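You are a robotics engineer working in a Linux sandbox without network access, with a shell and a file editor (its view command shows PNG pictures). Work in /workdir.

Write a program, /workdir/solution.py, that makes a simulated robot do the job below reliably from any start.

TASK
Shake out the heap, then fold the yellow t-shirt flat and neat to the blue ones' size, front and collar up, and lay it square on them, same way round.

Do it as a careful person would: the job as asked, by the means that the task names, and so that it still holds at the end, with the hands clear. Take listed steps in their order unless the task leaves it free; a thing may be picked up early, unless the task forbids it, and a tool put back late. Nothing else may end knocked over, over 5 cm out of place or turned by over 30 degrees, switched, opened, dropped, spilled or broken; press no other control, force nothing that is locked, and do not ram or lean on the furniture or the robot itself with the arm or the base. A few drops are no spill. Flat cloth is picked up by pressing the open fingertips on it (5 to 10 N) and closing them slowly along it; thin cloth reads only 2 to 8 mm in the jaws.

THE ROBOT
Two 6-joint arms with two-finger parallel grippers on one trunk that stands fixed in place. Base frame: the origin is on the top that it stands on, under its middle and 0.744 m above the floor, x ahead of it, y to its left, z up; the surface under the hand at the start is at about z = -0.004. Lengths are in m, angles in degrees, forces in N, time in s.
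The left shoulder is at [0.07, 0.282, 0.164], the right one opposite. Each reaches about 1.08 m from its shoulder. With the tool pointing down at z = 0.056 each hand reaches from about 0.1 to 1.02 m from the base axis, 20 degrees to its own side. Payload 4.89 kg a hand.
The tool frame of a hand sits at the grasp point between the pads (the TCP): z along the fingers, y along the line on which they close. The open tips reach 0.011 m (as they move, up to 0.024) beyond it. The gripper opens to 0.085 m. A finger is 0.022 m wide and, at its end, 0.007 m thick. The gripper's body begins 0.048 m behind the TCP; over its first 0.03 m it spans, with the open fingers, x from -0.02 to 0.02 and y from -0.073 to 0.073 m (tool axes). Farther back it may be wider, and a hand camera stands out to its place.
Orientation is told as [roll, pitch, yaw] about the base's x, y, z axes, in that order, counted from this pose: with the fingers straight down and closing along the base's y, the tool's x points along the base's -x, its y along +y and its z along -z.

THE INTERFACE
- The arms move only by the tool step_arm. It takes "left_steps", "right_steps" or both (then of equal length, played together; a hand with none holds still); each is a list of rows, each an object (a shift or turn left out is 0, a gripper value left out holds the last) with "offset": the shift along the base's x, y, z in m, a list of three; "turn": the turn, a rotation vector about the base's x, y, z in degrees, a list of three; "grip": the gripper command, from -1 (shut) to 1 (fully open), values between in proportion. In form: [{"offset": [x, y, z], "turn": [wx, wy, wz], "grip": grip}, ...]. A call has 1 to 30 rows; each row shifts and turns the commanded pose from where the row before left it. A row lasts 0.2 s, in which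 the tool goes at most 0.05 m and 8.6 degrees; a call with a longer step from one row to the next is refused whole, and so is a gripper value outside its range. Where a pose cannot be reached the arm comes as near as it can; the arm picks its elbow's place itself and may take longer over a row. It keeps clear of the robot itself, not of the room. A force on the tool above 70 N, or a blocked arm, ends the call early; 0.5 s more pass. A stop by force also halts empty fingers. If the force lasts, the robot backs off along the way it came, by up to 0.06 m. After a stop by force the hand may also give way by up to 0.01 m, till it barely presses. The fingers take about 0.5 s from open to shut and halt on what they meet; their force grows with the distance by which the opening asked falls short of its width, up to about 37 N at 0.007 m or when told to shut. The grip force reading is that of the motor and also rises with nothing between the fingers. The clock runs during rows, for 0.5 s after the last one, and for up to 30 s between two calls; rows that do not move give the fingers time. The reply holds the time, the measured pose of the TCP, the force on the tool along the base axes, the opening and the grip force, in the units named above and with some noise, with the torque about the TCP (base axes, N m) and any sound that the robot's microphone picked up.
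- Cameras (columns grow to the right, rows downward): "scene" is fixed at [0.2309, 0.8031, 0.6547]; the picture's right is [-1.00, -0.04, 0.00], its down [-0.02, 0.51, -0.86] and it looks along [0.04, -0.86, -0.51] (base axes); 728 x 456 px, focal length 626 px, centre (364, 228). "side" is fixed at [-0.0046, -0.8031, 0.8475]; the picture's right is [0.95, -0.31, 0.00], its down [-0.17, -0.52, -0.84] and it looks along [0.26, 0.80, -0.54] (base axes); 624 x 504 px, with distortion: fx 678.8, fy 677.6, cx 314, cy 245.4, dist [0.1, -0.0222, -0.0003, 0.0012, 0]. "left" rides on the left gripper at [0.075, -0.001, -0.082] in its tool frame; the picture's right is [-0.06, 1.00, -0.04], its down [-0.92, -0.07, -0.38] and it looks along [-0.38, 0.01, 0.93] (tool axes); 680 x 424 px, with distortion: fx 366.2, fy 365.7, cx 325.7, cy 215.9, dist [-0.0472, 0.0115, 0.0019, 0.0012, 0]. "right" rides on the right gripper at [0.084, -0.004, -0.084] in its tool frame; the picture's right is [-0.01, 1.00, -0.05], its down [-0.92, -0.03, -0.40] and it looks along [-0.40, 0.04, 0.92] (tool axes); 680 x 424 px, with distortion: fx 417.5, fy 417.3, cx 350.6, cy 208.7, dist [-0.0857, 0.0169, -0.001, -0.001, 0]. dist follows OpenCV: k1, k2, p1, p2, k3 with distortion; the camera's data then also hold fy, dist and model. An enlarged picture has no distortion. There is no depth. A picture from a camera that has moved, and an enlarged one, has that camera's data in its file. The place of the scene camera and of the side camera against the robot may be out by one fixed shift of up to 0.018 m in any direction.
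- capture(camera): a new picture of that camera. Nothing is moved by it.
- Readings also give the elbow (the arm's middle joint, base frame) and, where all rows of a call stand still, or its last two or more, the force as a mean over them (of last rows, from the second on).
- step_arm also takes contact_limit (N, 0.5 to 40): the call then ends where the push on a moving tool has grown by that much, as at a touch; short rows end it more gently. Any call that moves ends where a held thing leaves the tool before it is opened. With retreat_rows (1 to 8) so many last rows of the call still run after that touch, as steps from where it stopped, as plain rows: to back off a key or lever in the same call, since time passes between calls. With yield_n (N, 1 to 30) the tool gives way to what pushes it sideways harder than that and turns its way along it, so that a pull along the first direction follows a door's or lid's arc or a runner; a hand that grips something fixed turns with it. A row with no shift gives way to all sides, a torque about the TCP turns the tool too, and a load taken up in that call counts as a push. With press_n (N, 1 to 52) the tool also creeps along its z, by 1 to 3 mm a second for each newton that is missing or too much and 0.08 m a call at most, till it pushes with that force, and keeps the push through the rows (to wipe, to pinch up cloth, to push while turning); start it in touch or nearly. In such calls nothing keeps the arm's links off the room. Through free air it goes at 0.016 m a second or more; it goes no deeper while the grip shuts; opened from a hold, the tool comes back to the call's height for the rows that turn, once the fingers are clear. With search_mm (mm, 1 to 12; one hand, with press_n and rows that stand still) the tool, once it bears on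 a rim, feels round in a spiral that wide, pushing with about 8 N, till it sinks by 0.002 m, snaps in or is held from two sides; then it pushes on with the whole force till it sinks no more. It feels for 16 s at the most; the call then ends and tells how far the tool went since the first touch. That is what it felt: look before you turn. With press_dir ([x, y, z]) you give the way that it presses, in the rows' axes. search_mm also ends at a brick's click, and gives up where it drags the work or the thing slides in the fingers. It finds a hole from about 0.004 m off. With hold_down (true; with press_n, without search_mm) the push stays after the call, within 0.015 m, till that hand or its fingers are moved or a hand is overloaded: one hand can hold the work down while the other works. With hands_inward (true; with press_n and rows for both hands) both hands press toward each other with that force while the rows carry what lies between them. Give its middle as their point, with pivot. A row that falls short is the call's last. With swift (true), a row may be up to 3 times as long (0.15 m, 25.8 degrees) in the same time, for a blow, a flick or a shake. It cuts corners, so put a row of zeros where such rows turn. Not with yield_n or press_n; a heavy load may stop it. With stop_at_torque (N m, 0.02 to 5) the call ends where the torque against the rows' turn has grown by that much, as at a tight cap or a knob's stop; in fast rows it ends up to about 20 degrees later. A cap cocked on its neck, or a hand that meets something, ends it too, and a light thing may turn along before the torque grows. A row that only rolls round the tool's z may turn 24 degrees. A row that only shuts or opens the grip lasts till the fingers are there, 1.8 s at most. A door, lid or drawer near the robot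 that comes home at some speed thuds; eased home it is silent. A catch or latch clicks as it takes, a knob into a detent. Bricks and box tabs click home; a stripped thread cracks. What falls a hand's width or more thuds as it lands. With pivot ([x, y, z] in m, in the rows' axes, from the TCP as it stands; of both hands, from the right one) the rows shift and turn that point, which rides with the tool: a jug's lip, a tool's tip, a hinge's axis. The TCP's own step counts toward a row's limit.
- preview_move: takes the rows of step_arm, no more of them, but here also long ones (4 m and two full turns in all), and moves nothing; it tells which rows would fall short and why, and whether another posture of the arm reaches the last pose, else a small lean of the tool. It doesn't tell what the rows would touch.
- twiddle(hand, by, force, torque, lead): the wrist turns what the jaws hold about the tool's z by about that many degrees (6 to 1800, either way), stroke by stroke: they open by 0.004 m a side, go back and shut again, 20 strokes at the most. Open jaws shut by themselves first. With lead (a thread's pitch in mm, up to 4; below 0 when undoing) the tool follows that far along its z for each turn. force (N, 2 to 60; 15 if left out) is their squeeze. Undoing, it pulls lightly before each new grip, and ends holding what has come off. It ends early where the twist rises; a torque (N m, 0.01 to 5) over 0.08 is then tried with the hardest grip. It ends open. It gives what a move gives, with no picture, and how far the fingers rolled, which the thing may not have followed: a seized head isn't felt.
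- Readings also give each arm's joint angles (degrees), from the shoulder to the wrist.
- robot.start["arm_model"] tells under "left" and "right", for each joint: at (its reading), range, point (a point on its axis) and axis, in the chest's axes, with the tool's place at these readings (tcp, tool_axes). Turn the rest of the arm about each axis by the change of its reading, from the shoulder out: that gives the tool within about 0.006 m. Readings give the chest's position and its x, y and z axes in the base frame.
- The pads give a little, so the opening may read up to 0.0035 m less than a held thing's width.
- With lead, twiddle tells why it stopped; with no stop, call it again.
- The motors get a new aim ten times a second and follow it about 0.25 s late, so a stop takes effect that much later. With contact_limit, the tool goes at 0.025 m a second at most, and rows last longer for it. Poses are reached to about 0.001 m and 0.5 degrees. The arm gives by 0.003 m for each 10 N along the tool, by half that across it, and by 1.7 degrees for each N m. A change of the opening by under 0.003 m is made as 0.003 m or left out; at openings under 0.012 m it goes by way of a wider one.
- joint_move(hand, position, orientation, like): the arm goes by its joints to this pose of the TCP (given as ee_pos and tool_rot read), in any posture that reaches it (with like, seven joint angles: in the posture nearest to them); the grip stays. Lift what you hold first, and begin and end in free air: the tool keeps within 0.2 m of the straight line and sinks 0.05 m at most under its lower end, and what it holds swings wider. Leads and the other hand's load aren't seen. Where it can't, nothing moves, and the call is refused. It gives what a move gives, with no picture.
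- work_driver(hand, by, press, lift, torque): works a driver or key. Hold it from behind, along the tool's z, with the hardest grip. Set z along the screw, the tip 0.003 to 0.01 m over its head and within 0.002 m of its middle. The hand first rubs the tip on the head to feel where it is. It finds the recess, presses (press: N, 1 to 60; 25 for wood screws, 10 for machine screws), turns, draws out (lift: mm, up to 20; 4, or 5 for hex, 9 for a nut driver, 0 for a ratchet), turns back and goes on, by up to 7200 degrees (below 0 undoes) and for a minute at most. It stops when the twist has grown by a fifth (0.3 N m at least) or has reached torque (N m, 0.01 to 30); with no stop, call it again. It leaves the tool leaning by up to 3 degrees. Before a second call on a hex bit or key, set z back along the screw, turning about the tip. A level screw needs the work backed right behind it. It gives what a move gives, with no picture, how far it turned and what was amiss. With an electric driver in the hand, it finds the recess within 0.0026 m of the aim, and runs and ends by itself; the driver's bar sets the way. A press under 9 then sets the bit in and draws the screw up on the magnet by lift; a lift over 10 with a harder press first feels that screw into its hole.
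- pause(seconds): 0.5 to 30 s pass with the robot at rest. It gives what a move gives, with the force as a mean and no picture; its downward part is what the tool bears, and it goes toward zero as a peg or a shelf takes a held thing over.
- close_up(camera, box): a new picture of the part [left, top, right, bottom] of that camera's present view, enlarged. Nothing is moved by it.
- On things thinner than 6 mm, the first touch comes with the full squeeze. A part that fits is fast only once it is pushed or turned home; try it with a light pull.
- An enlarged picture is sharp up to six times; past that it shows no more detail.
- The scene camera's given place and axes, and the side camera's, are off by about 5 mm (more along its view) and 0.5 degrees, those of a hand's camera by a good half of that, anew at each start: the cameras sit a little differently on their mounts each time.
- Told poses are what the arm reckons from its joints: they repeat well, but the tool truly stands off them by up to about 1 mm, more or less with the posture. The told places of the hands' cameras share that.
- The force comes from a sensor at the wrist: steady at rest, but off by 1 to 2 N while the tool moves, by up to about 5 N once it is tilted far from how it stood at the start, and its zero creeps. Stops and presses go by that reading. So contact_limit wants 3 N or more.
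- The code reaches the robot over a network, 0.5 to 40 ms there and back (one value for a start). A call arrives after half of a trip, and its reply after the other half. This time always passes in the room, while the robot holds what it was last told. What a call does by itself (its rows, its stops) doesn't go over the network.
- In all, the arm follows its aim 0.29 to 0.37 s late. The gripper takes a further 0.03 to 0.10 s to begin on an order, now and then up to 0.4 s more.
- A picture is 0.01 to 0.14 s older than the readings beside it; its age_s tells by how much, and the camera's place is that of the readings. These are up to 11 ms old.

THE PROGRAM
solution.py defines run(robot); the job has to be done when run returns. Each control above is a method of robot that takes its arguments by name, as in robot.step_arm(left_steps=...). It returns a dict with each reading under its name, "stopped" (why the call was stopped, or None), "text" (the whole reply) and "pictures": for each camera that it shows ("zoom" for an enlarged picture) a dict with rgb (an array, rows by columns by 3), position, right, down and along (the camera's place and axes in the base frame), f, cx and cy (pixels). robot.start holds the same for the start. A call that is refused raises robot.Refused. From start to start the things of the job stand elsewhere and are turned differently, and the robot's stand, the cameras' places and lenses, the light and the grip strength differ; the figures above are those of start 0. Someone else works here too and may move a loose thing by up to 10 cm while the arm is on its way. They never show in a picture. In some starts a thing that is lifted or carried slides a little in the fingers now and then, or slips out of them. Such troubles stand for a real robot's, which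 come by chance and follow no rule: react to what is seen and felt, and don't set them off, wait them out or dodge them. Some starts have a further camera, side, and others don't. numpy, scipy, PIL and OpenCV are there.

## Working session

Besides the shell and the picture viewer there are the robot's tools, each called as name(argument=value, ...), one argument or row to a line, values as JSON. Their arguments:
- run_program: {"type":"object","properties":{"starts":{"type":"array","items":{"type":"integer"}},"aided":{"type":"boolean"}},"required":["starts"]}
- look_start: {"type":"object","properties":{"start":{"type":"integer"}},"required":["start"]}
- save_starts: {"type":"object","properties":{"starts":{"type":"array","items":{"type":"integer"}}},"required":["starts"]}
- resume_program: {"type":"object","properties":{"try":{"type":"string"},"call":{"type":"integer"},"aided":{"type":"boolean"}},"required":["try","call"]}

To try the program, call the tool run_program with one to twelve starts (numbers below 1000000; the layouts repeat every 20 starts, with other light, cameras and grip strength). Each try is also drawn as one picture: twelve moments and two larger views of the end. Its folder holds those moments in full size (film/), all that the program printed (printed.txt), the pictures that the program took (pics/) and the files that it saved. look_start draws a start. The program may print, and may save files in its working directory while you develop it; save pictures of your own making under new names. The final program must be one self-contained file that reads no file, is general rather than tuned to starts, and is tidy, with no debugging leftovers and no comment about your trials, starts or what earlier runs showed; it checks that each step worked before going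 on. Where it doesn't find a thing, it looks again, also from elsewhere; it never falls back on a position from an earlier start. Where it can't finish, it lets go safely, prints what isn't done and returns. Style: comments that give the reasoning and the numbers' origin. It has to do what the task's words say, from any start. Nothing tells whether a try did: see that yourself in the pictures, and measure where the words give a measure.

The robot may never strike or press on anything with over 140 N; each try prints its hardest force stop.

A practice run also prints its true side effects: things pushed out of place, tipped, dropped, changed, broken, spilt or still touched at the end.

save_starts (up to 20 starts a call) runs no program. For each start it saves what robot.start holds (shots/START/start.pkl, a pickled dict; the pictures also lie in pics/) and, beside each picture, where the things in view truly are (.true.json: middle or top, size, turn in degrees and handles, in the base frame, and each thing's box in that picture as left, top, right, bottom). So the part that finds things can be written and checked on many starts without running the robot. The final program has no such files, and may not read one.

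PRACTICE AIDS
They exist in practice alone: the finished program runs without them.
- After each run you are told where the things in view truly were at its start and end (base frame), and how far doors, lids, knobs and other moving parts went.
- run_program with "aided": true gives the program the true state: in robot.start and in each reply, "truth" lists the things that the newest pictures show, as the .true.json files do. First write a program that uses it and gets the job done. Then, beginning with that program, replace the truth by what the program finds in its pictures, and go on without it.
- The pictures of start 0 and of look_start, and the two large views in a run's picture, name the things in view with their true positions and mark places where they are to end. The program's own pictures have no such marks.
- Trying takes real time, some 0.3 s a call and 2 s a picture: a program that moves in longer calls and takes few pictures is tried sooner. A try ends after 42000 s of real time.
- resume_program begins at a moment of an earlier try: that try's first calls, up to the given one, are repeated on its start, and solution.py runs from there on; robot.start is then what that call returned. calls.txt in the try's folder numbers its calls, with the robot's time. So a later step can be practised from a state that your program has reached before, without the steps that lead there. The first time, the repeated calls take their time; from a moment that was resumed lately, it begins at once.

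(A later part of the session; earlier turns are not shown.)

View /workdir/my/m.png

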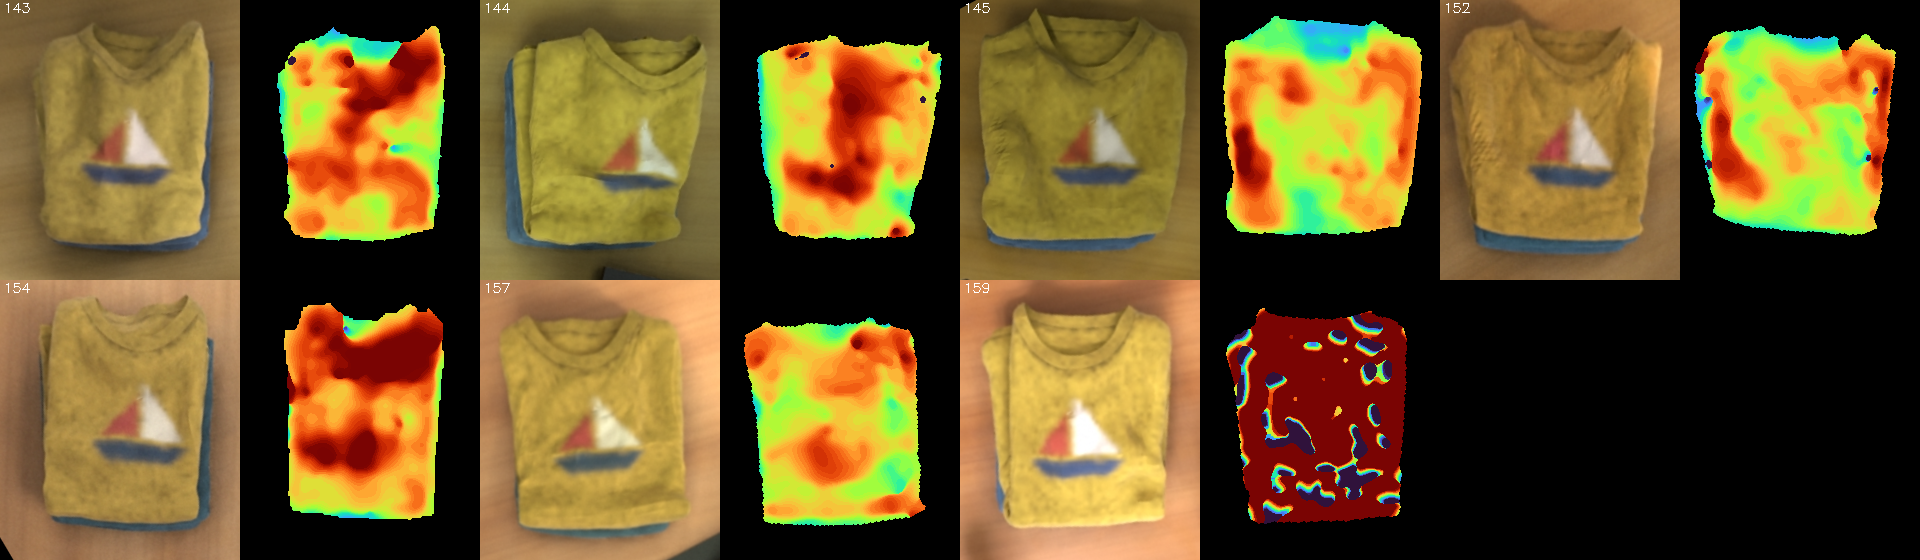

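```bash
cd /workdir && wc -l src/*.py && cat src/00_head.py src/10_geom.py src/20_arm.py src/30_camera.py
```

```text
   26 src/00_head.py
   49 src/10_geom.py
   79 src/20_arm.py
  142 src/30_camera.py
   24 src/40_table.py
   45 src/42_pile.py
   79 src/44_shirt.py
   46 src/45_room.py
   95 src/46_shape.py
   72 src/47_checks.py
  134 src/50_motion.py
  150 src/55_plan.py
   74 src/57_look.py
  103 src/60_hands.py
  124 src/65_tracks.py
  103 src/67_places.py
  126 src/70_eyes.py
  258 src/80_job.py
 1729 total
"""Shake out the yellow t-shirt, fold it to the size of the blue ones and lay it on them."""
import collections
import contextlib
import functools
import itertools
import math

import cv2
import numpy as np
from scipy import ndimage, optimize
from scipy.spatial.transform import Rotation

HANDS = ("left", "right")
OTHER = {"left": "right", "right": "left"}
UP = np.array([0.0, 0.0, 1.0])
RANDOM = np.random.default_rng(0)


class Failed(Exception):
    """A step did not work; the caller looks again and decides how to go on."""


class Missed(Exception):
    """A pinch caught nothing, and has left the shirt as it was."""


# ---------------------------------------------------------------------------- geometry
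# A pose is [x, y, z, yaw, lean_x, lean_y]: the tool points down, is turned by yaw about the
# vertical, and then its wrist leans toward the level vector (lean_x, lean_y), in degrees.
# Poses blend linearly, and the yaw is never wrapped, so the wrist stays inside its range.

def unit(v):
    v = np.asarray(v, float)
    return v / np.maximum(np.linalg.norm(v, axis=-1, keepdims=True), 1e-9)


def perp(v):
    """The level vector v, turned a quarter to the left."""
    return np.stack([-v[..., 1], v[..., 0]], -1)


def heading(v):
    return math.degrees(math.atan2(v[1], v[0]))


def direction(degrees):
    a = np.radians(degrees)
    return np.stack([np.cos(a), np.sin(a)], -1)


def wrap(degrees, period=360.0):
    return (degrees + period / 2) % period - period / 2


def placed(points, origin, along):
    """Base-frame places of points that are given along a direction and to the left of it."""
    return origin + np.asarray(points, float) @ [along, perp(along)]


def pose(xy, z, yaw=0.0, lean=(0.0, 0.0)):
    return np.array([xy[0], xy[1], z, yaw, lean[0], lean[1]], float)


def tool_axes(poses):
    """The tool's x, y and z axes as the columns of a matrix, for each pose."""
    poses = np.asarray(poses, float)
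    lean = np.radians(np.linalg.norm(poses[..., 4:], axis=-1, keepdims=True))
    wrist = np.concatenate([np.sin(lean) * unit(poses[..., 4:]), np.cos(lean)], -1)
    axes = np.zeros((*poses.shape[:-1], 3, 3))
    axes[..., :2, 0], axes[..., :2, 1], axes[..., 2, 2] = -direction(poses[..., 3]), direction(poses[..., 3] + 90), 1
    # Leaning is the same as mirroring in the level plane, and then in the one that leans half as far.
    normal = unit(wrist + UP)[..., None]
    return axes - 2 * normal * (np.swapaxes(normal, -1, -2) @ axes)


# ---------------------------------------------------------------------------- the robot's body
# Link lengths are those of robot.start["arm_model"]; the two arms mirror each other.
SIDE = {"left": 1.0, "right": -1.0}
BASE = {"left": np.array([0.06, 0.42, 0.164]), "right": np.array([0.06, -0.42, 0.164])}
UPPER_ARM, FOREARM, WRIST, HAND_LENGTH = 0.425, 0.392, 0.1, 0.242
INSET_UPPER, INSET_FORE, INSET_WRIST = 0.138, 0.007, 0.134  # links' offsets toward the middle
FULL_OPEN = 0.085

# Each arm is a chain of balls: base, shoulder, upper arm, elbow, forearm, wrist, hand, the
# fingers' links, the camera, the cable box and the fingertips. The radii are the housings' half widths.
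BALL_RADII = np.array([0.075, 0.066] + [0.066] * 2 + [0.055] * 5 + [0.062] * 3 + [0.044] * 5
                      + [0.046] * 6 + [0.043] * 3 + [0.026] * 2 + [0.026, 0.024] + [0.012] * 2)
# Its own parts the robot keeps farther apart than that, as preview_move tells: most at the big joints.
KEEP_OUT = BALL_RADII + ([0.03] + [0.04] * 4 + [0.03, 0.022, 0.028] + [0.04] * 4 + [0.016] * 7
                         + [0.008] * 11 + [0.024] * 2)
ROOT, MOVING, FRONT = slice(0, 7), slice(4, None), slice(17, -2)
# The camera mast between the arms: foot, bracket, and a pole that leans back by 13 degrees.
MAST = np.array([[0, 0, 0.03], [0.05, 0, 0.1], [-0.01, 0, 0.1], [-0.07, 0, 0.1]]
                + [[-0.23 * (z - 0.1), 0, z] for z in np.arange(0.16, 0.9, 0.06)])
MAST_RADII = np.array([0.055] + [0.036] * 3 + [0.028] * (len(MAST) - 4))


def tip_reach(opening):
    """How far the fingertips stand beyond the TCP: 11 mm open and 24 mm shut, along the arc
    of the fingers' 57 mm links."""
    return math.sqrt(0.0571 ** 2 - (opening / 2 - 0.0054) ** 2) - 0.0324


def arm_balls(hand, poses):
    """Inverse kinematics, elbow up. Gives the balls' centres for each pose, and the slack to the
    arm's reach and joint ranges in m (2 mm count for a degree); below 0 it can't be reached."""
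    poses = np.atleast_2d(poses)
    tcp, (tool_x, tool_y, tool_z) = poses[:, :3], np.moveaxis(tool_axes(poses), -1, 0)
    base, side = BASE[hand] + 0 * tcp, SIDE[hand]
    wrist3 = tcp - HAND_LENGTH * tool_z
    away = (wrist3 - base).T
    radius = np.maximum(np.hypot(away[0], away[1]), INSET_WRIST)
    swing = np.arctan2(away[1], away[0]) + side * np.arcsin(INSET_WRIST / radius)
    ahead = np.stack([np.cos(swing), np.sin(swing), 0 * swing], 1)
    inward = side * ahead[:, [1, 0, 2]] * [1, -1, 0]
    wrist_axis = side * unit(np.cross(inward, tool_z))
    wrist2 = wrist3 - WRIST * wrist_axis
    out, up = np.vecdot(wrist2 - base, ahead), wrist2[:, 2] - base[:, 2]
    span = np.hypot(out, up)
    cosine = (UPPER_ARM ** 2 + span ** 2 - FOREARM ** 2) / (2 * UPPER_ARM * span)
    lift = (np.arctan2(out, up) - np.arccos(np.clip(cosine, -1, 1)))[:, None]
    elbow = base + UPPER_ARM * (np.sin(lift) * ahead + np.cos(lift) * UP)
    wrist1 = wrist2 - INSET_WRIST * inward
    roll = np.degrees(np.arctan2(-np.vecdot(tool_y, wrist_axis), -np.vecdot(tool_x, wrist_axis)))
    plain_roll = poses[:, 3] - np.degrees(swing)
    roll = plain_roll + wrap(roll - plain_roll)
    slack = np.min([0.805 - span, span - 0.15, radius - 0.16, (172 - np.abs(roll)) * 0.002,
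                    (150 - np.abs(np.degrees(swing))) * 0.002, (0.9 - np.abs(np.vecdot(tool_z, inward))) * 0.2], axis=0)
    # Each row of balls: where it starts, its direction, and how far along that they lie.
    rows = [(base, UP + 0 * tcp, [-0.11, 0]), (base, inward, [0.08, 0.145]),
            (base + INSET_UPPER * inward, elbow - base, np.arange(1, 6) / 6), (elbow, inward, [0.145, 0.08, 0.02]),
            (elbow + INSET_FORE * inward, wrist1 - elbow, np.arange(1, 6) / 6), (wrist1, inward, [-0.01, 0.06]),
            (wrist2, wrist_axis, [-0.015, 0.04]), (wrist3, tool_z, [-0.015, 0.035, 0.08, 0.12, 0.16]),
            (tcp - 0.05 * tool_z, tool_y, [-0.04, 0.04]), (tcp - 0.098 * tool_z, tool_x, [0.086]),
            (tcp - 0.11 * tool_z, tool_x, [-0.045]), (tcp, tool_y, [-0.035, 0.035])]
    balls = np.concatenate([start + np.reshape(steps, (-1, 1, 1)) * along for start, along, steps in rows])
    return balls.swapaxes(0, 1), slack


def ball_gap(a, a_radii, b, b_radii):
    """The smallest gap between two sets of balls, for each pose. For a distance d and summed radii
    r it takes (d * d - r * r) / 2r, which is one matrix product, and is true for small gaps."""
    one, other = np.ones((*a.shape[:-1], 6), np.float32), np.ones((*b.shape[:-1], 6), np.float32)
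    one[..., :3], one[..., 3], one[..., 4] = a, a_radii, np.vecdot(a, a) - a_radii ** 2
    other[..., :3], other[..., 3], other[..., 5] = -2 * b, -2 * b_radii, np.vecdot(b, b) - b_radii ** 2
    gaps = one @ np.ascontiguousarray(np.swapaxes(other, -1, -2))
    gaps *= np.float32(0.5 / (a_radii[:, None] + b_radii))
    return gaps.min((-1, -2))


def arms_gap(one, other):
    return ball_gap(one, KEEP_OUT, other, KEEP_OUT)


# ---------------------------------------------------------------------------- pictures
# Pictures are redrawn as maps of a level plane: rows run along x and columns along y.
CELL = 0.002
MAP_ORIGIN = np.array([-0.3, -0.95])
MAP_XY = np.stack(np.meshgrid(np.arange(650), np.arange(950), indexing="ij"), -1) * CELL + MAP_ORIGIN
MAP_XY = MAP_XY.astype(np.float32)


def to_cells(xy):
    """Base-frame points as (column, row) of a map, the order that OpenCV draws in."""
    return ((np.asarray(xy) - MAP_ORIGIN) / CELL)[..., ::-1]


def from_cells(cells):
    return np.asarray(cells, float)[..., ::-1] * CELL + MAP_ORIGIN


def sample(image, xy):
    cells = to_cells(xy)
    return ndimage.map_coordinates(image, [np.atleast_1d(cells[..., 1]), np.atleast_1d(cells[..., 0])],
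                                   order=1, mode="nearest", output=float)


def blur(image, cells):
    return cv2.GaussianBlur(np.asarray(image, np.float32), (0, 0), cells)


def local_mean(values, mask, cells):
    """Round each cell, the mean of the values that lie in the mask."""
    return (blur(values * mask, cells) + 1e-4 * values[mask].mean()) / (blur(mask, cells) + 1e-4)


def disc(cells):
    return cv2.getStructuringElement(cv2.MORPH_ELLIPSE, (2 * cells + 1,) * 2)


def grow(mask, cells):
    """The mask widened by so many cells, or narrowed if they are below 0."""
    return (cv2.dilate if cells > 0 else cv2.erode)(mask.astype(np.uint8), disc(abs(cells))) > 0


def polygon_mask(xy):
    mask = np.zeros(MAP_XY.shape[:2], np.uint8)
    return cv2.fillPoly(mask, [np.round(to_cells(xy)).astype(np.int32)], 1) > 0


def filled(mask):
    contours, _ = cv2.findContours(mask.astype(np.uint8), cv2.RETR_EXTERNAL, cv2.CHAIN_APPROX_SIMPLE)
    return cv2.drawContours(np.zeros(mask.shape, np.uint8), contours, -1, 1, cv2.FILLED) > 0


def largest_part(mask):
    count, labels, stats, _ = cv2.connectedComponentsWithStats(mask.astype(np.uint8))
    return labels == 1 + np.argmax(stats[1:, cv2.CC_STAT_AREA]) if count > 1 else mask


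def area_of(mask):
    return mask.sum() * CELL ** 2


def outline(mask):
    contours, _ = cv2.findContours(mask.astype(np.uint8), cv2.RETR_EXTERNAL, cv2.CHAIN_APPROX_NONE)
    return from_cells(max(contours, key=cv2.contourArea)[:, 0])


def depth_inside(mask):
    """The distance to the mask's rim in m: above 0 inside it and below 0 outside."""
    inner, outer = (cv2.distanceTransform(m.astype(np.uint8), cv2.DIST_L2, 5) for m in (mask, ~mask))
    return (inner - outer) * CELL


def project(picture, points):
    """Pixels of base-frame points, by OpenCV's lens model; far off the picture if out of sight."""
    d = np.asarray(points, np.float32) - np.float32(picture["position"])
    depth = np.maximum(d @ np.float32(picture["along"]), 1e-4)
    x, y = d @ np.float32(picture["right"]) / depth, d @ np.float32(picture["down"]) / depth
    k1, k2, p1, p2, k3 = (float(k) for k in picture.get("dist", [0] * 5))
    r2 = np.minimum(x * x + y * y, 2.0)
    scale = 1 + r2 * (k1 + r2 * (k2 + r2 * k3)) + 2 * np.clip(p1 * y + p2 * x, -0.1, 0.1)
    return np.stack([picture["cx"] + picture["f"] * (x * scale + p2 * r2),
                     picture["cy"] + picture.get("fy", picture["f"]) * (y * scale + p1 * r2)], -1)


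def covered(picture, bodies):
    """The pixels that convex bodies cover, each given by its corners."""
    hidden = np.zeros(picture["rgb"].shape[:2], np.uint8)
    for pixels in np.clip(project(picture, bodies), -3000, 3000).astype(np.int32):
        cv2.fillConvexPoly(hidden, cv2.convexHull(pixels), 1)
    return hidden > 0


def hidden_by_fingers(picture, tool):
    parts = []
    for side in (-1, 1):
        # Tool-frame corners of a pad and of the link behind it, with 1 to 2 mm to spare.
        pad = [[x, side * y, z] for x in (-0.0125, 0.0125) for y, z in
               ((0.041, 0.0125), (0.051, 0.0125), (0.06, -0.008), (0.062, -0.03), (0.041, -0.03))]
        link = [[x, side * y, z] for x in (-0.018, 0.018) for y, z in
                ((0.041, -0.024), (0.06, -0.022), (0.075, -0.035), (0.075, -0.06), (0.04, -0.06))]
        parts += [pad, link]
    return covered(picture, tool[:3] + np.array(parts) @ tool_axes(tool).T)


def hidden_by_robot(picture, hand, poses):
    """The pixels of a hand camera's picture that the open fingers, the arms or the mast cover."""
    own, other = (arm_balls(h, poses[h])[0][0] for h in (hand, OTHER[hand]))
    centres, radii = np.vstack([MAST, other, own[:12]]), np.concatenate([MAST_RADII, BALL_RADII, BALL_RADII[:12]])
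    ahead = (centres - picture["position"]) @ picture["along"] > 1.5 * radii
    spokes = 1.25 * unit([d for d in itertools.product((-1, 0, 1), repeat=3) if any(d)])
    balls = centres[ahead, None] + radii[ahead, None, None] * spokes
    return covered(picture, balls) | hidden_by_fingers(picture, poses[hand])


class View:
    """A hand camera's picture, redrawn on the level plane at a given height."""

    def __init__(self, picture, hand, poses, height):
        self.picture, self.hand, self.poses = picture, hand, poses
        self.eye = np.array(picture["position"], float)
        points = np.dstack([MAP_XY, np.full(MAP_XY.shape[:2], height, np.float32)])
        pixels = project(picture, points).astype(np.float32)
        free = (~hidden_by_robot(picture, hand, poses)).astype(np.uint8)
        self.seen = grow(cv2.remap(free, pixels, None, cv2.INTER_NEAREST) > 0, -2)
        self.rgb = cv2.remap(picture["rgb"], pixels, None, cv2.INTER_LINEAR, borderMode=cv2.BORDER_REPLICATE)
        self.clipped = blur(self.rgb.max(-1), 1.5) > 248  # overexposed, so without grain or true hue

    def colours(self):
        """Brightness, redness and warmth. They are logarithms, so shade and exposure hardly
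        change the last two; the added 10 keeps the grain in dark pixels small."""
        red, green, blue = np.moveaxis(np.log(self.rgb.astype(np.float32) + 10), -1, 0)
        return np.dstack([(red + green) / 2, red - green, (red + green) / 2 - blue])


def shift_between(one, other):
    """How far things lie in the other view from their places in the first, if by 3 cm at most."""
    both = grow(one.seen & other.seen, -8) & (np.linalg.norm(MAP_XY - one.eye[:2], axis=-1) < 0.22)
    # Only fine detail counts, since the arms' soft shadows move.
    first, second = ((blur(light, 1) - blur(light, 4)) * both for light in (one.colours()[..., 0], other.colours()[..., 0]))
    match = cv2.matchTemplate(second, first[15:-15, 15:-15], cv2.TM_CCORR_NORMED)
    return (np.array(np.unravel_index(match.argmax(), match.shape)) - 15) * CELL * (match.max() > 0.5)
```

```bash
cd /workdir && cat src/40_table.py src/42_pile.py src/44_shirt.py src/45_room.py
```

```text
# ---------------------------------------------------------------------------- the table

def find_table_edge(views, headings):
    """The straight line where the warm wood ends against the pale wall or floor, with its outward
    normal at one of these headings: (normal, distance from the origin, length seen)."""
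    points, slopes = [], []
    for view in views:
        slope = -np.dstack(np.gradient(blur(view.colours()[..., 2], 2.0)))
        size = np.linalg.norm(slope, axis=-1)
        steep = (size > 0.015) & grow(view.seen, -4)  # grain and shadows stay under this
        steep &= np.linalg.norm(MAP_XY - view.eye[:2], axis=-1) < 1.5 * view.eye[2]
        points.append(MAP_XY[steep])
        slopes.append(slope[steep] / np.maximum(size[steep], 0.05)[:, None])
    points, slopes = np.concatenate(points), np.concatenate(slopes)
    best = (None, 0.0, 0.0)
    for normal in direction(np.asarray(headings, float)):
        facing = unit(slopes) @ normal > 0.95
        votes, steps = np.histogram(points[facing] @ normal, 650, (-0.1, 1.2), weights=slopes[facing] @ normal)
        votes = ndimage.gaussian_filter1d(votes, 1.5) * CELL
        if votes.max() > best[2]:
            best = (normal, steps[votes.argmax()] + 0.001, votes.max())
    return best




# ---------------------------------------------------------------------------- the pile
# A folded shirt as seen from above: its middle, the direction toward its collar, and its size.
Parcel = collections.namedtuple("Parcel", "middle up length width")
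PILE_HEIGHT = 0.04  # two folded shirts of 2 cm each


def fit_parcel(mask, up=None):
    """The rectangle round a folded shirt, turned as near to up as it can be, or else lengthwise."""
    rim = outline(mask)
    turns = direction(np.arange(0, 90, 0.5))
    spans = [np.percentile(rim @ axes.T, [4, 96], axis=0) for axes in (turns, perp(turns))]
    best = np.argmin(np.diff(spans[0], axis=0) * np.diff(spans[1], axis=0))
    sides = [turns[best], perp(turns[best]), -turns[best], -perp(turns[best])]
    middle = spans[0][:, best].mean() * sides[0] + spans[1][:, best].mean() * sides[1]
    sizes = [np.ptp(span[:, best]) for span in spans] * 2
    i = np.argmax(sizes if up is None else np.dot(sides, up))
    return Parcel(middle, sides[i], sizes[i], sizes[i - 1])


def corners_of(parcel, extra=0.0):
    signs = np.array([[1, 1], [1, -1], [-1, -1], [-1, 1]])
    return placed(signs * [parcel.length / 2 + extra, parcel.width / 2 + extra], parcel.middle, parcel.up)


def find_blue(view, table):
    """The mask of the blue cloth on the table. Seen from the wood's colour, blue lies beyond grey."""
    hue = blur(view.colours()[..., 1:], 0.8) @ np.float32([1.0, 0.5])
    core = grow((hue < -0.13) & table, -3)
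    if not core.any():
        return core
    rim_hue = 0.65 * np.median(hue[core]) + 0.35 * np.median(hue[table])
    return grow(grow((hue < rim_hue) & table & grow(core, 12), -1), 1)


def fit_pile(view, mask):
    """The pile as a Parcel. Its collar is at the end where the seams draw dark lines."""
    pile, light = fit_parcel(mask), view.colours()[..., 0]
    lines = np.maximum(local_mean(light, grow(mask, -4), 3) - blur(light, 0.8), 0) ** 2 * grow(mask, -10)

    def lines_at(up):
        return lines[np.linalg.norm(MAP_XY - pile.middle - pile.length / 2 * up, axis=-1) < 0.065].sum()

    return pile._replace(up=max(pile.up, -pile.up, key=lines_at))


# ---------------------------------------------------------------------------- finding the shirt

def rough_patch(view, table, grain, warm):
    """The wood may have the shirt's own colour, but it is smooth along its grain, and cloth is mottled.
    Gives the roughest patch on the table, which reaches about 1.5 cm beyond the cloth."""
    bend = blur(np.sqrt(view.rgb[..., :2].mean(-1)), 1.7)  # the root evens out the camera's noise
    for _ in range(2):
        bend = np.dstack(np.gradient(bend)) @ np.float32(grain)
    bend, inner = np.abs(bend - blur(bend, 4)), grow(table, -4)
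    bend /= np.percentile(blur(bend, 5)[inner & ~view.clipped], 20)  # now 1 stands for that noise
    rough = (local_mean(np.minimum(bend, 3.5), inner, 3.5) > 1.85) & table
    count, labels = cv2.connectedComponents(grow(grow(filled(grow(grow(rough, 2), -2)), -8), 8).astype(np.uint8))
    # Glare is rough too, but it is pale and lacks the hard edges of folds and hems.
    hard = np.bincount(labels[(labels > 0) & (bend > 8) & warm & inner], minlength=count)
    return (labels == hard.argmax()) & (hard.max() > 100)


def best_region(votes, relief, trusted):
    """The region that gathers the most votes for the length of its rim. A cell of rim costs 1, but
    next to nothing where a trusted relief rises steeply inward. Solved by Chambolle and Pock's iteration."""
    def slopes(image):
        return np.stack([np.roll(image, -1, axis) - image for axis in (0, 1)])

    rise = slopes(relief) * trusted
    rise *= 0.96 / np.sqrt(1 + (rise ** 2).sum(0))
    share = ahead = np.float32(votes > 0)
    flow = np.zeros_like(rise)
    for _ in range(500):
        flow += 0.25 * slopes(ahead)
        flow /= np.maximum(1, cv2.magnitude(*flow))
        push = flow - rise
        gain = votes + push[0] - np.roll(push[0], 1, 0) + push[1] - np.roll(push[1], 1, 1)
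        share, before = np.clip(share + 0.5 * gain, 0, 1), share
        ahead = 2 * share - before
    return share > 0.5


def cloth_hue(colours, cloth, wood):
    """For each cell, how far its hue lies toward that of the nearby cloth from halfway to that of
    the nearby wood, and how far those two lie apart; both in units of their scatter."""
    cloth = cloth & (np.abs(colours - np.median(colours[cloth], 0))[..., 1:].max(-1) < 0.3)  # not the print
    means = [np.dstack([local_mean(colours[..., i], mask, cells) for i in range(3)])
             for mask, cells in ((cloth, 25), (wood, 10))]
    scatter = np.cov((colours - means[0])[cloth].T) + np.cov((colours - means[1])[wood].T)
    hues = np.vstack([-scatter[0, 1:] / scatter[0, 0], np.eye(2)])  # takes out what goes with the shade
    hues = hues @ np.linalg.cholesky(np.linalg.inv(hues.T @ scatter @ hues + np.diag([0.005, 0.03]) ** 2))
    here, of_cloth, of_wood = (image @ np.float32(hues) for image in (colours, *means))
    apart = np.linalg.norm(of_cloth - of_wood, axis=-1) + 1e-6
    return np.vecdot(here - (of_cloth + of_wood) / 2, of_cloth - of_wood) / apart, apart


def find_shirt(view, table, grain):
    """The mask of the shirt within the part of the table that is in sight, or None. At its rim the
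    hue may change, and the brightness always rises out of a thin shadow."""
    if (grow(table, -4) & ~view.clipped).sum() < 8000:
        return None
    colours = blur(view.colours(), 0.8)
    rough = rough_patch(view, table, grain, colours[..., 2] > 0.55)
    if not rough.any():
        return None
    box = ndimage.find_objects(np.uint8(grow(rough, 16)))[0]
    colours, rough, table, true_hue = colours[box], rough[box], table[box], ~view.clipped[box]
    core, outer = grow(rough, -12), rough
    open_table = grow(table, -7)  # the pile and the robot's feet have thin shadows too
    for _ in range(2):
        core, ring = core & true_hue, grow(outer, 12) & ~outer & table & true_hue
        if core.sum() < 300 or ring.sum() < 300:
            return None
        hue, apart = cloth_hue(colours, core, ring)
        votes = 0.02 * np.clip(hue * apart, -6, 6) * true_hue + 0.05 * grow(rough, -5) - 0.05 * ~rough
        relief = 50 * colours[..., 0] + 1.5 * np.clip(hue, -apart / 2, apart / 2)
        shirt = best_region(np.float32(np.where(table & grow(rough, 14), votes, -1)), np.float32(relief), open_table)
        shirt = largest_part(grow(grow(filled(shirt), -2), 2))
        core, outer = grow(shirt, -6), grow(shirt, 3)
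    mask = np.zeros(view.seen.shape, bool)
    mask[box] = shirt
    return mask if area_of(mask) > 0.014 else None  # half of the smallest heap


# ---------------------------------------------------------------------------- the room
# The arms stand on square plates 0.2 m wide, and the camera mast on a round foot between them.
FEET = (np.abs(np.abs(MAP_XY - [0.06, 0]) - [0, 0.42]).max(-1) < 0.104) | (np.linalg.norm(MAP_XY, axis=-1) < 0.055)


class Room:
    """What is known of the surroundings, and how far the arms stay from them."""

    def __init__(self, wall_normal, wall_distance):
        self.wall_normal, self.wall_distance = wall_normal, wall_distance
        self.grain = perp(wall_normal)  # the wood's grain runs along the wall, to the left
        self.left_edge = BASE["left"][:2] @ self.grain + 0.1  # until it is seen: the arm stands on the table
        self.table_z = 0.0
        self.space = None  # how far each cell lies inside the bare table

    def table(self, beyond_right_arm=0.0):
        """The mask of the table's top. At the back and on the right, it is sure to reach as far as
        the robot's feet stand on it."""
        feet = np.array([BASE["left"][:2], BASE["right"][:2]])
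        ahead, left = MAP_XY @ self.wall_normal, MAP_XY @ self.grain
        top = (ahead < self.wall_distance - 0.012) & (ahead > min(*feet @ self.wall_normal, 0) - 0.05)
        return top & (left < self.left_edge - 0.012) & (left > feet[1] @ self.grain - beyond_right_arm)

    def arm_clearance(self, hand, poses):
        """The balls of one arm, and its least gap to the room, the mast, itself or its limits."""
        balls, slack = arm_balls(hand, poses)
        moving, radii = balls[:, MOVING], BALL_RADII[MOVING]
        # A framed board hangs on the wall from about 0.35 m up and stands out by 2 cm.
        wall = self.wall_distance - moving[..., :2] @ self.wall_normal - 0.02 * (moving[..., 2] > 0.3)
        wall = np.minimum(wall, self.left_edge + 0.1 - moving[..., :2] @ self.grain)  # the fridge stands there
        gaps = [slack, (wall - radii).min(1) - 0.005,
                (moving[..., 2] - radii)[:, :-2].min(1) - self.table_z,  # the fingertips may touch it
                ball_gap(moving, radii, MAST, MAST_RADII) - 0.018,
                ball_gap(balls[:, FRONT], KEEP_OUT[FRONT], balls[:, ROOT], KEEP_OUT[ROOT])]
        return balls, np.min(gaps, axis=0)

    def clearance(self, paths):
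        """The least gap at each moment of both hands' paths; a path of one pose holds still."""
        (left, left_gap), (right, right_gap) = (self.arm_clearance(h, paths[h]) for h in HANDS)
        return np.minimum(np.minimum(left_gap, right_gap), arms_gap(left, right))

    def is_free(self, stances, gap=0.0):
        return self.clearance(by_hand(blend(stances, (0.03, 10.0)))).min() >= gap
```

```bash
cd /workdir && cat src/46_shape.py src/47_checks.py src/50_motion.py
```

```text
# ---------------------------------------------------------------------------- the shirt's shape
# One half of the flat shirt's outline, measured down from the back of the neck and out from the
# middle: neck, collar, shoulder, both corners of the cuff, armpit and hem. Its size is fitted.
HALF_OUTLINE = np.array([[0.003, 0.0], [-0.01, 0.05], [0.003, 0.062], [0.028, 0.138], [0.105, 0.25],
                         [0.183, 0.19], [0.163, 0.155], [0.422, 0.155]])
SHOULDER, CUFF, HEM = HALF_OUTLINE[[3, 4, 7]]
OUTLINE = np.vstack([HALF_OUTLINE * [1, -1], HALF_OUTLINE[:0:-1]])
# down leads from the neck to the hem. gaps tells for each point of RIM how far the cloth's rim
# lies outside it, and matched whether both rims run together there.
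Shirt = collections.namedtuple("Shirt", "neck down size gaps matched")


def rim_points(polygon):
    """A point for each centimetre of a polygon's rim, and the outward normals there."""
    closed = np.vstack([polygon, polygon[:1]])
    way = np.r_[0, np.cumsum(np.linalg.norm(np.diff(closed, axis=0), axis=1))]
    points = np.stack([np.interp(np.arange(0.005, way[-1], 0.01), way, values) for values in closed.T], 1)
    turning = np.sign(cv2.contourArea(np.float32(polygon), oriented=True))
    return points, -turning * perp(unit(np.roll(points, -1, 0) - np.roll(points, 1, 0)))


RIM, RIM_NORMALS = rim_points(OUTLINE)


def on_shirt(shirt, points):
    return placed(np.multiply(points, shirt.size), shirt.neck, shirt.down)


def fit_shirt(mask):
    """The flat outline, placed so that it follows as much of the mask's rim as it can. What is
    folded over doesn't match, and is left out. Rim points that face the same way vote for a place."""
    points, normals = rim_points(outline(mask))
    depth, centre = blur(depth_inside(mask), 1.0), RIM.mean(0)
    guesses = []
    for turn in range(0, 360, 5):
        i, j = np.nonzero(normals @ placed(RIM_NORMALS, 0, direction(turn)).T > 0.95)
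        shifts = points[i] - points.mean(0) - placed(RIM - centre, 0, direction(turn))[j]
        votes = blur(np.histogram2d(*shifts.T, 41, [(-0.205, 0.205)] * 2)[0], 1.0)
        peak = np.array(np.unravel_index(votes.argmax(), votes.shape)) * 0.01 - 0.2
        guesses.append([votes.max(), *(points.mean(0) + peak), turn, 1.0])
    guesses = np.array(guesses)
    guesses = guesses[guesses[:, 0] == ndimage.maximum_filter1d(guesses[:, 0], 5, mode="wrap")]

    def rim_for(x):
        return placed((RIM - centre) * x[3], x[:2], direction(x[2]))

    def refined(guess):
        def misses(x):
            return np.append(np.arctan(sample(depth, rim_for(x)) / 0.008), (x[3] - 1) / 0.025)

        x = optimize.least_squares(misses, guess, x_scale=[0.01, 0.01, 3, 0.03], diff_step=1e-4, max_nfev=25).x
        rim, down = rim_for(x), direction(x[2])
        near = np.linalg.norm(rim[:, None] - points, axis=-1) < 0.015
        matched = (near & (placed(RIM_NORMALS, 0, down) @ normals.T > 0.8)).any(1)
        beyond = (mask & ~polygon_mask(rim)).sum() * CELL ** 2
        shirt = Shirt(placed(-centre * x[3], x[:2], down), down, x[3], sample(depth, rim), matched)
        return 0.01 * matched.sum() - 15 * beyond, shirt

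    return max((refined(guess[1:]) for guess in guesses[np.argsort(-guesses[:, 0])[:6]]), key=lambda fit: fit[0])[1]


def worst_gap(shirt, point, radius):
    """How far the rim strays from the outline round this point, on either side of the shirt."""
    return np.abs(shirt.gaps[np.linalg.norm(np.c_[RIM[:, 0], np.abs(RIM[:, 1])] - point, axis=1) < radius]).max()


def print_of(view, mask):
    """The places of the picture on the shirt's front, where it is white or blue."""
    warmth = blur(view.colours()[..., 2], 1.0)
    return MAP_XY[grow((warmth < 0.3 * np.median(warmth[mask])) & grow(mask, -3), -1)]


def front_is_up(view, mask, shirt):
    return (np.linalg.norm(print_of(view, mask) - on_shirt(shirt, [0.11, 0]), axis=1) < 0.06).sum() > 30


def rim_near(mask, point, out, reach=0.04):
    """Where a line through the point leaves the cloth, within the reach on either side of it."""
    line = point + np.arange(-reach, reach, 0.001)[:, None] * out
    inside = sample(mask.astype(np.float32), line) > 0.5
    if not inside.any():
        raise Failed("the shirt's rim isn't where its shape has it")
    return line[inside][-1]


def tips_of(mask):
    """The corners that stand out from the mask, as (place, outward direction, angle in degrees)."""
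    rim, cells = rim_points(outline(mask))[0], MAP_XY[mask]
    near = np.linalg.norm(rim[:, None] - cells, axis=-1) < 0.04
    angles = 360 * near.sum(1) * CELL ** 2 / (math.pi * 0.04 ** 2)
    chosen = np.flatnonzero((angles == ndimage.minimum_filter1d(angles, 7, mode="wrap")) & (angles < 170))
    outs = [unit(rim[i] - cells[near[i]].mean(0)) for i in chosen]
    return [(rim_near(mask, rim[i], out, 0.015), out, angles[i]) for i, out in zip(chosen, outs)]


# ---------------------------------------------------------------------------- judging the work

def crease_area(view, mask, darkness):
    """The area of the narrow shadows that pleats cast, where they are darker by this share."""
    shadows = cv2.morphologyEx(blur(view.colours()[..., 0], 2.0), cv2.MORPH_BLACKHAT, disc(10))
    hues = blur(view.colours()[..., 1:], 1.0)
    printed = grow(np.abs(hues - np.median(hues[mask], 0)) @ [1.0, 0.4] > 0.4, -2)
    return area_of((shadows > darkness) & grow(mask & ~printed, -8))


def tuck_of(mask, shirt, side):
    """How much of the sleeve on this side is turned under."""
    cuff, out = on_shirt(shirt, CUFF * [1, side]), side * perp(shirt.down)
    return (cuff - rim_near(mask, cuff, out, 0.15)) @ out


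def lies_flat(view, mask, shirt, lays):
    """Whether the shirt lies smooth on its front, with its sleeves out. A cuff that is turned under
    ends up inside the folds, so less is asked of the sleeves with each lay that hasn't freed it."""
    body = np.abs(RIM[:, 1]) < HEM[1] + 0.001
    across = (outline(mask) - shirt.neck) @ perp(shirt.down)
    seamless = polygon_mask(on_shirt(shirt, [[0.03, -0.11], [0.03, 0.11], [0.39, 0.11], [0.39, -0.11]]))
    return (not front_is_up(view, mask, shirt)
            and shirt.matched[body].mean() >= 0.8 and np.abs(shirt.gaps[body]).max() <= 0.015 + 0.0015 * lays
            and min(across.max(), -across.min()) >= 0.195 - 0.004 * lays
            and crease_area(view, mask & seamless, 0.2) < 0.0006 + 0.0004 * lays)  # a pleat makes 20 square cm


def folded_square(view, mask, expected, tolerance, finished=True):
    """The Parcel of a shirt that is folded to the expected size, and evenly about the expected middle
    line. Raises Failed if it isn't. Before the last fold, an error in the length is yet to be halved,
    the hem is narrower than the collar's end, and the sleeves cast shadows."""
    parcel = fit_parcel(mask, expected.up)
    if max(abs(parcel.length - expected.length) / (1 if finished else 2), abs(parcel.width - expected.width)) > tolerance:
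        raise Failed(f"the folded shirt measures {parcel.length:.3f} by {parcel.width:.3f} m, "
                     f"not {expected.length:.3f} by {expected.width:.3f} m")
    if abs((parcel.middle - expected.middle) @ perp(expected.up)) > tolerance:
        raise Failed("the folded shirt lies too far to one side")
    if (mask & ~polygon_mask(corners_of(parcel, 0.013))).any():  # the task allows 1.5 cm
        raise Failed("something sticks out of the folded shirt")
    if area_of(mask) < (0.9 if finished else 0.86) * parcel.length * parcel.width:  # the shoulders leave 5 % empty
        raise Failed("the folded shirt isn't square")
    if finished and crease_area(view, mask, 0.25) > tolerance / 12:  # a crumpled hem makes 40 square cm
        raise Failed("the folded shirt isn't smooth")
    return parcel


def find_collar(view, mask, parcel):
    """The middle of a folded shirt's neck. Its band draws two dark arcs, 1.5 cm apart and up to 12 cm wide."""
    lines = cv2.morphologyEx(blur(view.colours()[..., 0], 0.7), cv2.MORPH_BLACKHAT, disc(3))
    lines = blur(np.minimum(lines, 0.15) * grow(mask, -3), 1.0)
    u = np.linspace(-1, 1, 25)
    arcs = np.vstack([np.c_[depth * (u * u - 1), half * u] for depth, half in ((0.036, 0.047), (0.052, 0.06))])
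    necks = np.array(list(itertools.product(parcel.length / 2 + np.arange(-10, 11) * CELL, np.arange(-30, 31) * CELL)))
    darkness = sample(lines, placed(necks[:, None] + arcs, parcel.middle, parcel.up)).mean(1)
    return placed(necks[darkness.argmax()], parcel.middle, parcel.up)


def check_on_pile(view, mask, pile, tolerance):
    """Raises Failed unless the shirt lies as the task asks."""
    top = folded_square(view, mask, pile, tolerance)
    if np.abs((corners_of(top) - corners_of(pile)) @ np.transpose([pile.up, perp(pile.up)])).max() > tolerance:
        raise Failed("the shirt's edges are off those of the pile")
    if len(print_of(view, mask)) < 30:
        raise Failed("the shirt's front isn't on top")
    neck = find_collar(view, mask, top)
    if max(abs((neck - parcel.middle) @ perp(parcel.up)) for parcel in (top, pile)) > tolerance:
        raise Failed("the collar isn't in the middle")


# ---------------------------------------------------------------------------- moving
# Both hands' poses go together as a "stance", an array of 2 by 6, left first.
PLAIN_ROW = (0.048, 8.3)  # m and degrees a row, just inside step_arm's limits
TRAVEL_ROW = (0.1, 20.0)  # in swift calls
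CARRY_ROW = (0.085, 16.0)
LAY_ROW = (0.06, 12.0)
FOLD_ROW = (0.042, 12.0)
# Easy poses all round each arm's base, for a hand to wait in or to pass through.
RESTS = {hand: np.array([pose(BASE[hand][:2] + radius * direction(a), z, a) for radius in (0.3, 0.4, 0.5)
                         for a in range(-90, 91, 20) for z in (0.25, 0.4, 0.55)]) for hand in HANDS}


def grip_for(opening):
    return float(np.clip(2 * opening / FULL_OPEN - 1, -1, 1))


def blend(stances, row=PLAIN_ROW):
    """The stances after each row on the straight ways from one given stance to the next."""
    out = []
    for a, b in zip(stances[:-1], stances[1:]):
        change = np.asarray(b) - a
        rows = max(np.linalg.norm(change[..., :3], axis=-1).max() / row[0],
                   np.linalg.norm(change[..., 3:], axis=-1).max() * 1.15 / row[1])
        count = max(1, math.ceil(rows - 1e-6))
        out += [a + change * k / count for k in range(1, count + 1)]
    return np.array(out)


def by_hand(stances):
    return {hand: np.asarray(stances)[..., i, :] for i, hand in enumerate(HANDS)}


class Arms:
    """Drives both arms and keeps track of the stance that they were told to take."""

    def __init__(self, robot):
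        self.robot, self.reading = robot, robot.start
        self.stance = self.measured()

    def measured(self):
        stance = []
        for hand in HANDS:
            turned = Rotation.from_euler("xyz", self.reading[hand + "_tool_rot"], degrees=True)
            wrist = turned.apply(UP)
            lean = unit(wrist[:2]) * math.degrees(math.acos(min(1.0, wrist[2])))
            upright = Rotation.from_rotvec([lean[1], -lean[0], 0], degrees=True) * turned
            joints = self.reading[hand + "_joint angles"]
            yaw = SIDE[hand] * (joints[-1] - joints[0])  # roughly; this tells which full turn is meant
            yaw += wrap(upright.as_rotvec(degrees=True)[2] - yaw)
            stance.append([*self.reading[hand + "_ee_pos"], yaw, *lean])
        return np.array(stance)

    def upward_forces(self):
        return np.array([self.reading[hand + "_ft_force"][2] for hand in HANDS], float)

    def opening(self, hand):
        return self.reading[hand + "_opening"]

    def rows(self, stances):
        rows = {}
        for hand, path in by_hand([self.stance, *stances]).items():
            axes = tool_axes(path)
            turns = Rotation.from_matrix(axes[1:] @ axes[:-1].transpose(0, 2, 1)).as_rotvec(degrees=True)
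            rows[hand + "_steps"] = [{"offset": offset.tolist(), "turn": turn.tolist()}
                                     for offset, turn in zip(np.diff(path[:, :3], axis=0), turns)]
        return rows

    def play(self, stances, openings=None, hands=HANDS, retries=2, **options):
        """One row for each stance. Raises Failed if the arms are stopped or keep falling short."""
        for first in range(0, len(stances), 30):
            part = np.array(stances[first:first + 30])
            rows = self.rows(part)
            for hand, opening in (openings or {}).items():
                for row, width in zip(rows[hand + "_steps"], np.atleast_1d(opening)[first:]):
                    row["grip"] = grip_for(width)
            try:
                self.reading = self.robot.step_arm(**{h + "_steps": rows[h + "_steps"] for h in hands}, **options)
            except self.robot.Refused as refusal:
                raise Failed(f"a move was refused: {refusal}") from refusal
            stopped, short = self.reading["stopped"], "out of reach" in self.reading["text"]
            self.stance = self.measured() if stopped or short else part[-1]
            if short and retries and not stopped:
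                # In a long row one hand may run up on the place that the other is just leaving.
                reached = first + np.abs((part - self.stance) * [1, 1, 1, 0.005, 0.005, 0.005]).sum((1, 2)).argmin()
                rest = blend([self.stance, *stances[min(reached + 1, len(stances) - 1):]], (0.02, 5.0))
                self.play(rest, {h: np.ravel(o)[-1] for h, o in (openings or {}).items()}, hands, retries - 1, **options)
            elif short or (stopped and "contact_limit" not in options):
                raise Failed(stopped or "a pose was out of reach")
            if stopped or short:
                return


def find_route(room, start, goal, floor):
    """Stances that lead from start to goal clear of everything. A hand that changes its place
    crosses over with its TCP at the height floor or above, if it has room to rise."""
    travels = np.abs(goal - start)[:, [0, 1, 3]].max(1) > 0.005
    needed = min(0.004, room.clearance(by_hand([start, goal])).min() - 0.002)

    def free(a, b):
        return room.is_free([a, b], needed)

    def raised(stance):
        high = np.array(stance)
        high[travels, 2] = np.maximum(high[travels, 2], floor)
        return high

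    # Two trees of ways grow at random from both ends until a straight move joins them.
    trees = [[[raised(end) if free(end, raised(end)) else end]] for end in (start, goal)]
    way = [trees[0][0][0], trees[1][0][0]]
    way = way if free(*way) else None
    for attempt in range(3000):
        if way:
            break
        tree, other_tree = trees[attempt % 2], trees[1 - attempt % 2]
        branch = tree[RANDOM.integers(len(tree)) * (RANDOM.random() < 0.7)]
        boldness = min(1, attempt / 60)
        aim = np.where(RANDOM.random((2, 1)) < boldness / 2, [RANDOM.choice(RESTS[h]) for h in HANDS], other_tree[0][0])
        shift = (aim - branch[-1]) * RANDOM.choice([0, 0, 0.3, 0.6, 1], (2, 1))
        shift += RANDOM.normal(size=(2, 6)) * [0.1, 0.1, 0.1, 20, 6, 6] * boldness * RANDOM.random((2, 1))
        stance = branch[-1] + shift
        stance[:, 2] = np.maximum(stance[:, 2], floor)
        if free(branch[-1], stance):
            tree.append(branch + [stance])
            nearest = sorted(other_tree, key=lambda other: len(blend([stance, other[-1]])))[:2]
            way = next((tree[-1] + other[::-1] for other in [other_tree[0], *nearest] if free(stance, other[-1])), None)
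            way = way and way[::-1 if attempt % 2 else 1]
    if not way:
        raise Failed("the arms have no free way to their next place")
    route, i = [start, way[0]], 0
    while i < len(way) - 1:
        i = next(j for j in range(len(way) - 1, i, -1) if j == i + 1 or free(way[i], way[j]))
        route.append(way[i])
    return [start] + [b for a, b in zip(route, route[1:] + [goal]) if np.abs(b - a).max() > 1e-6]
```

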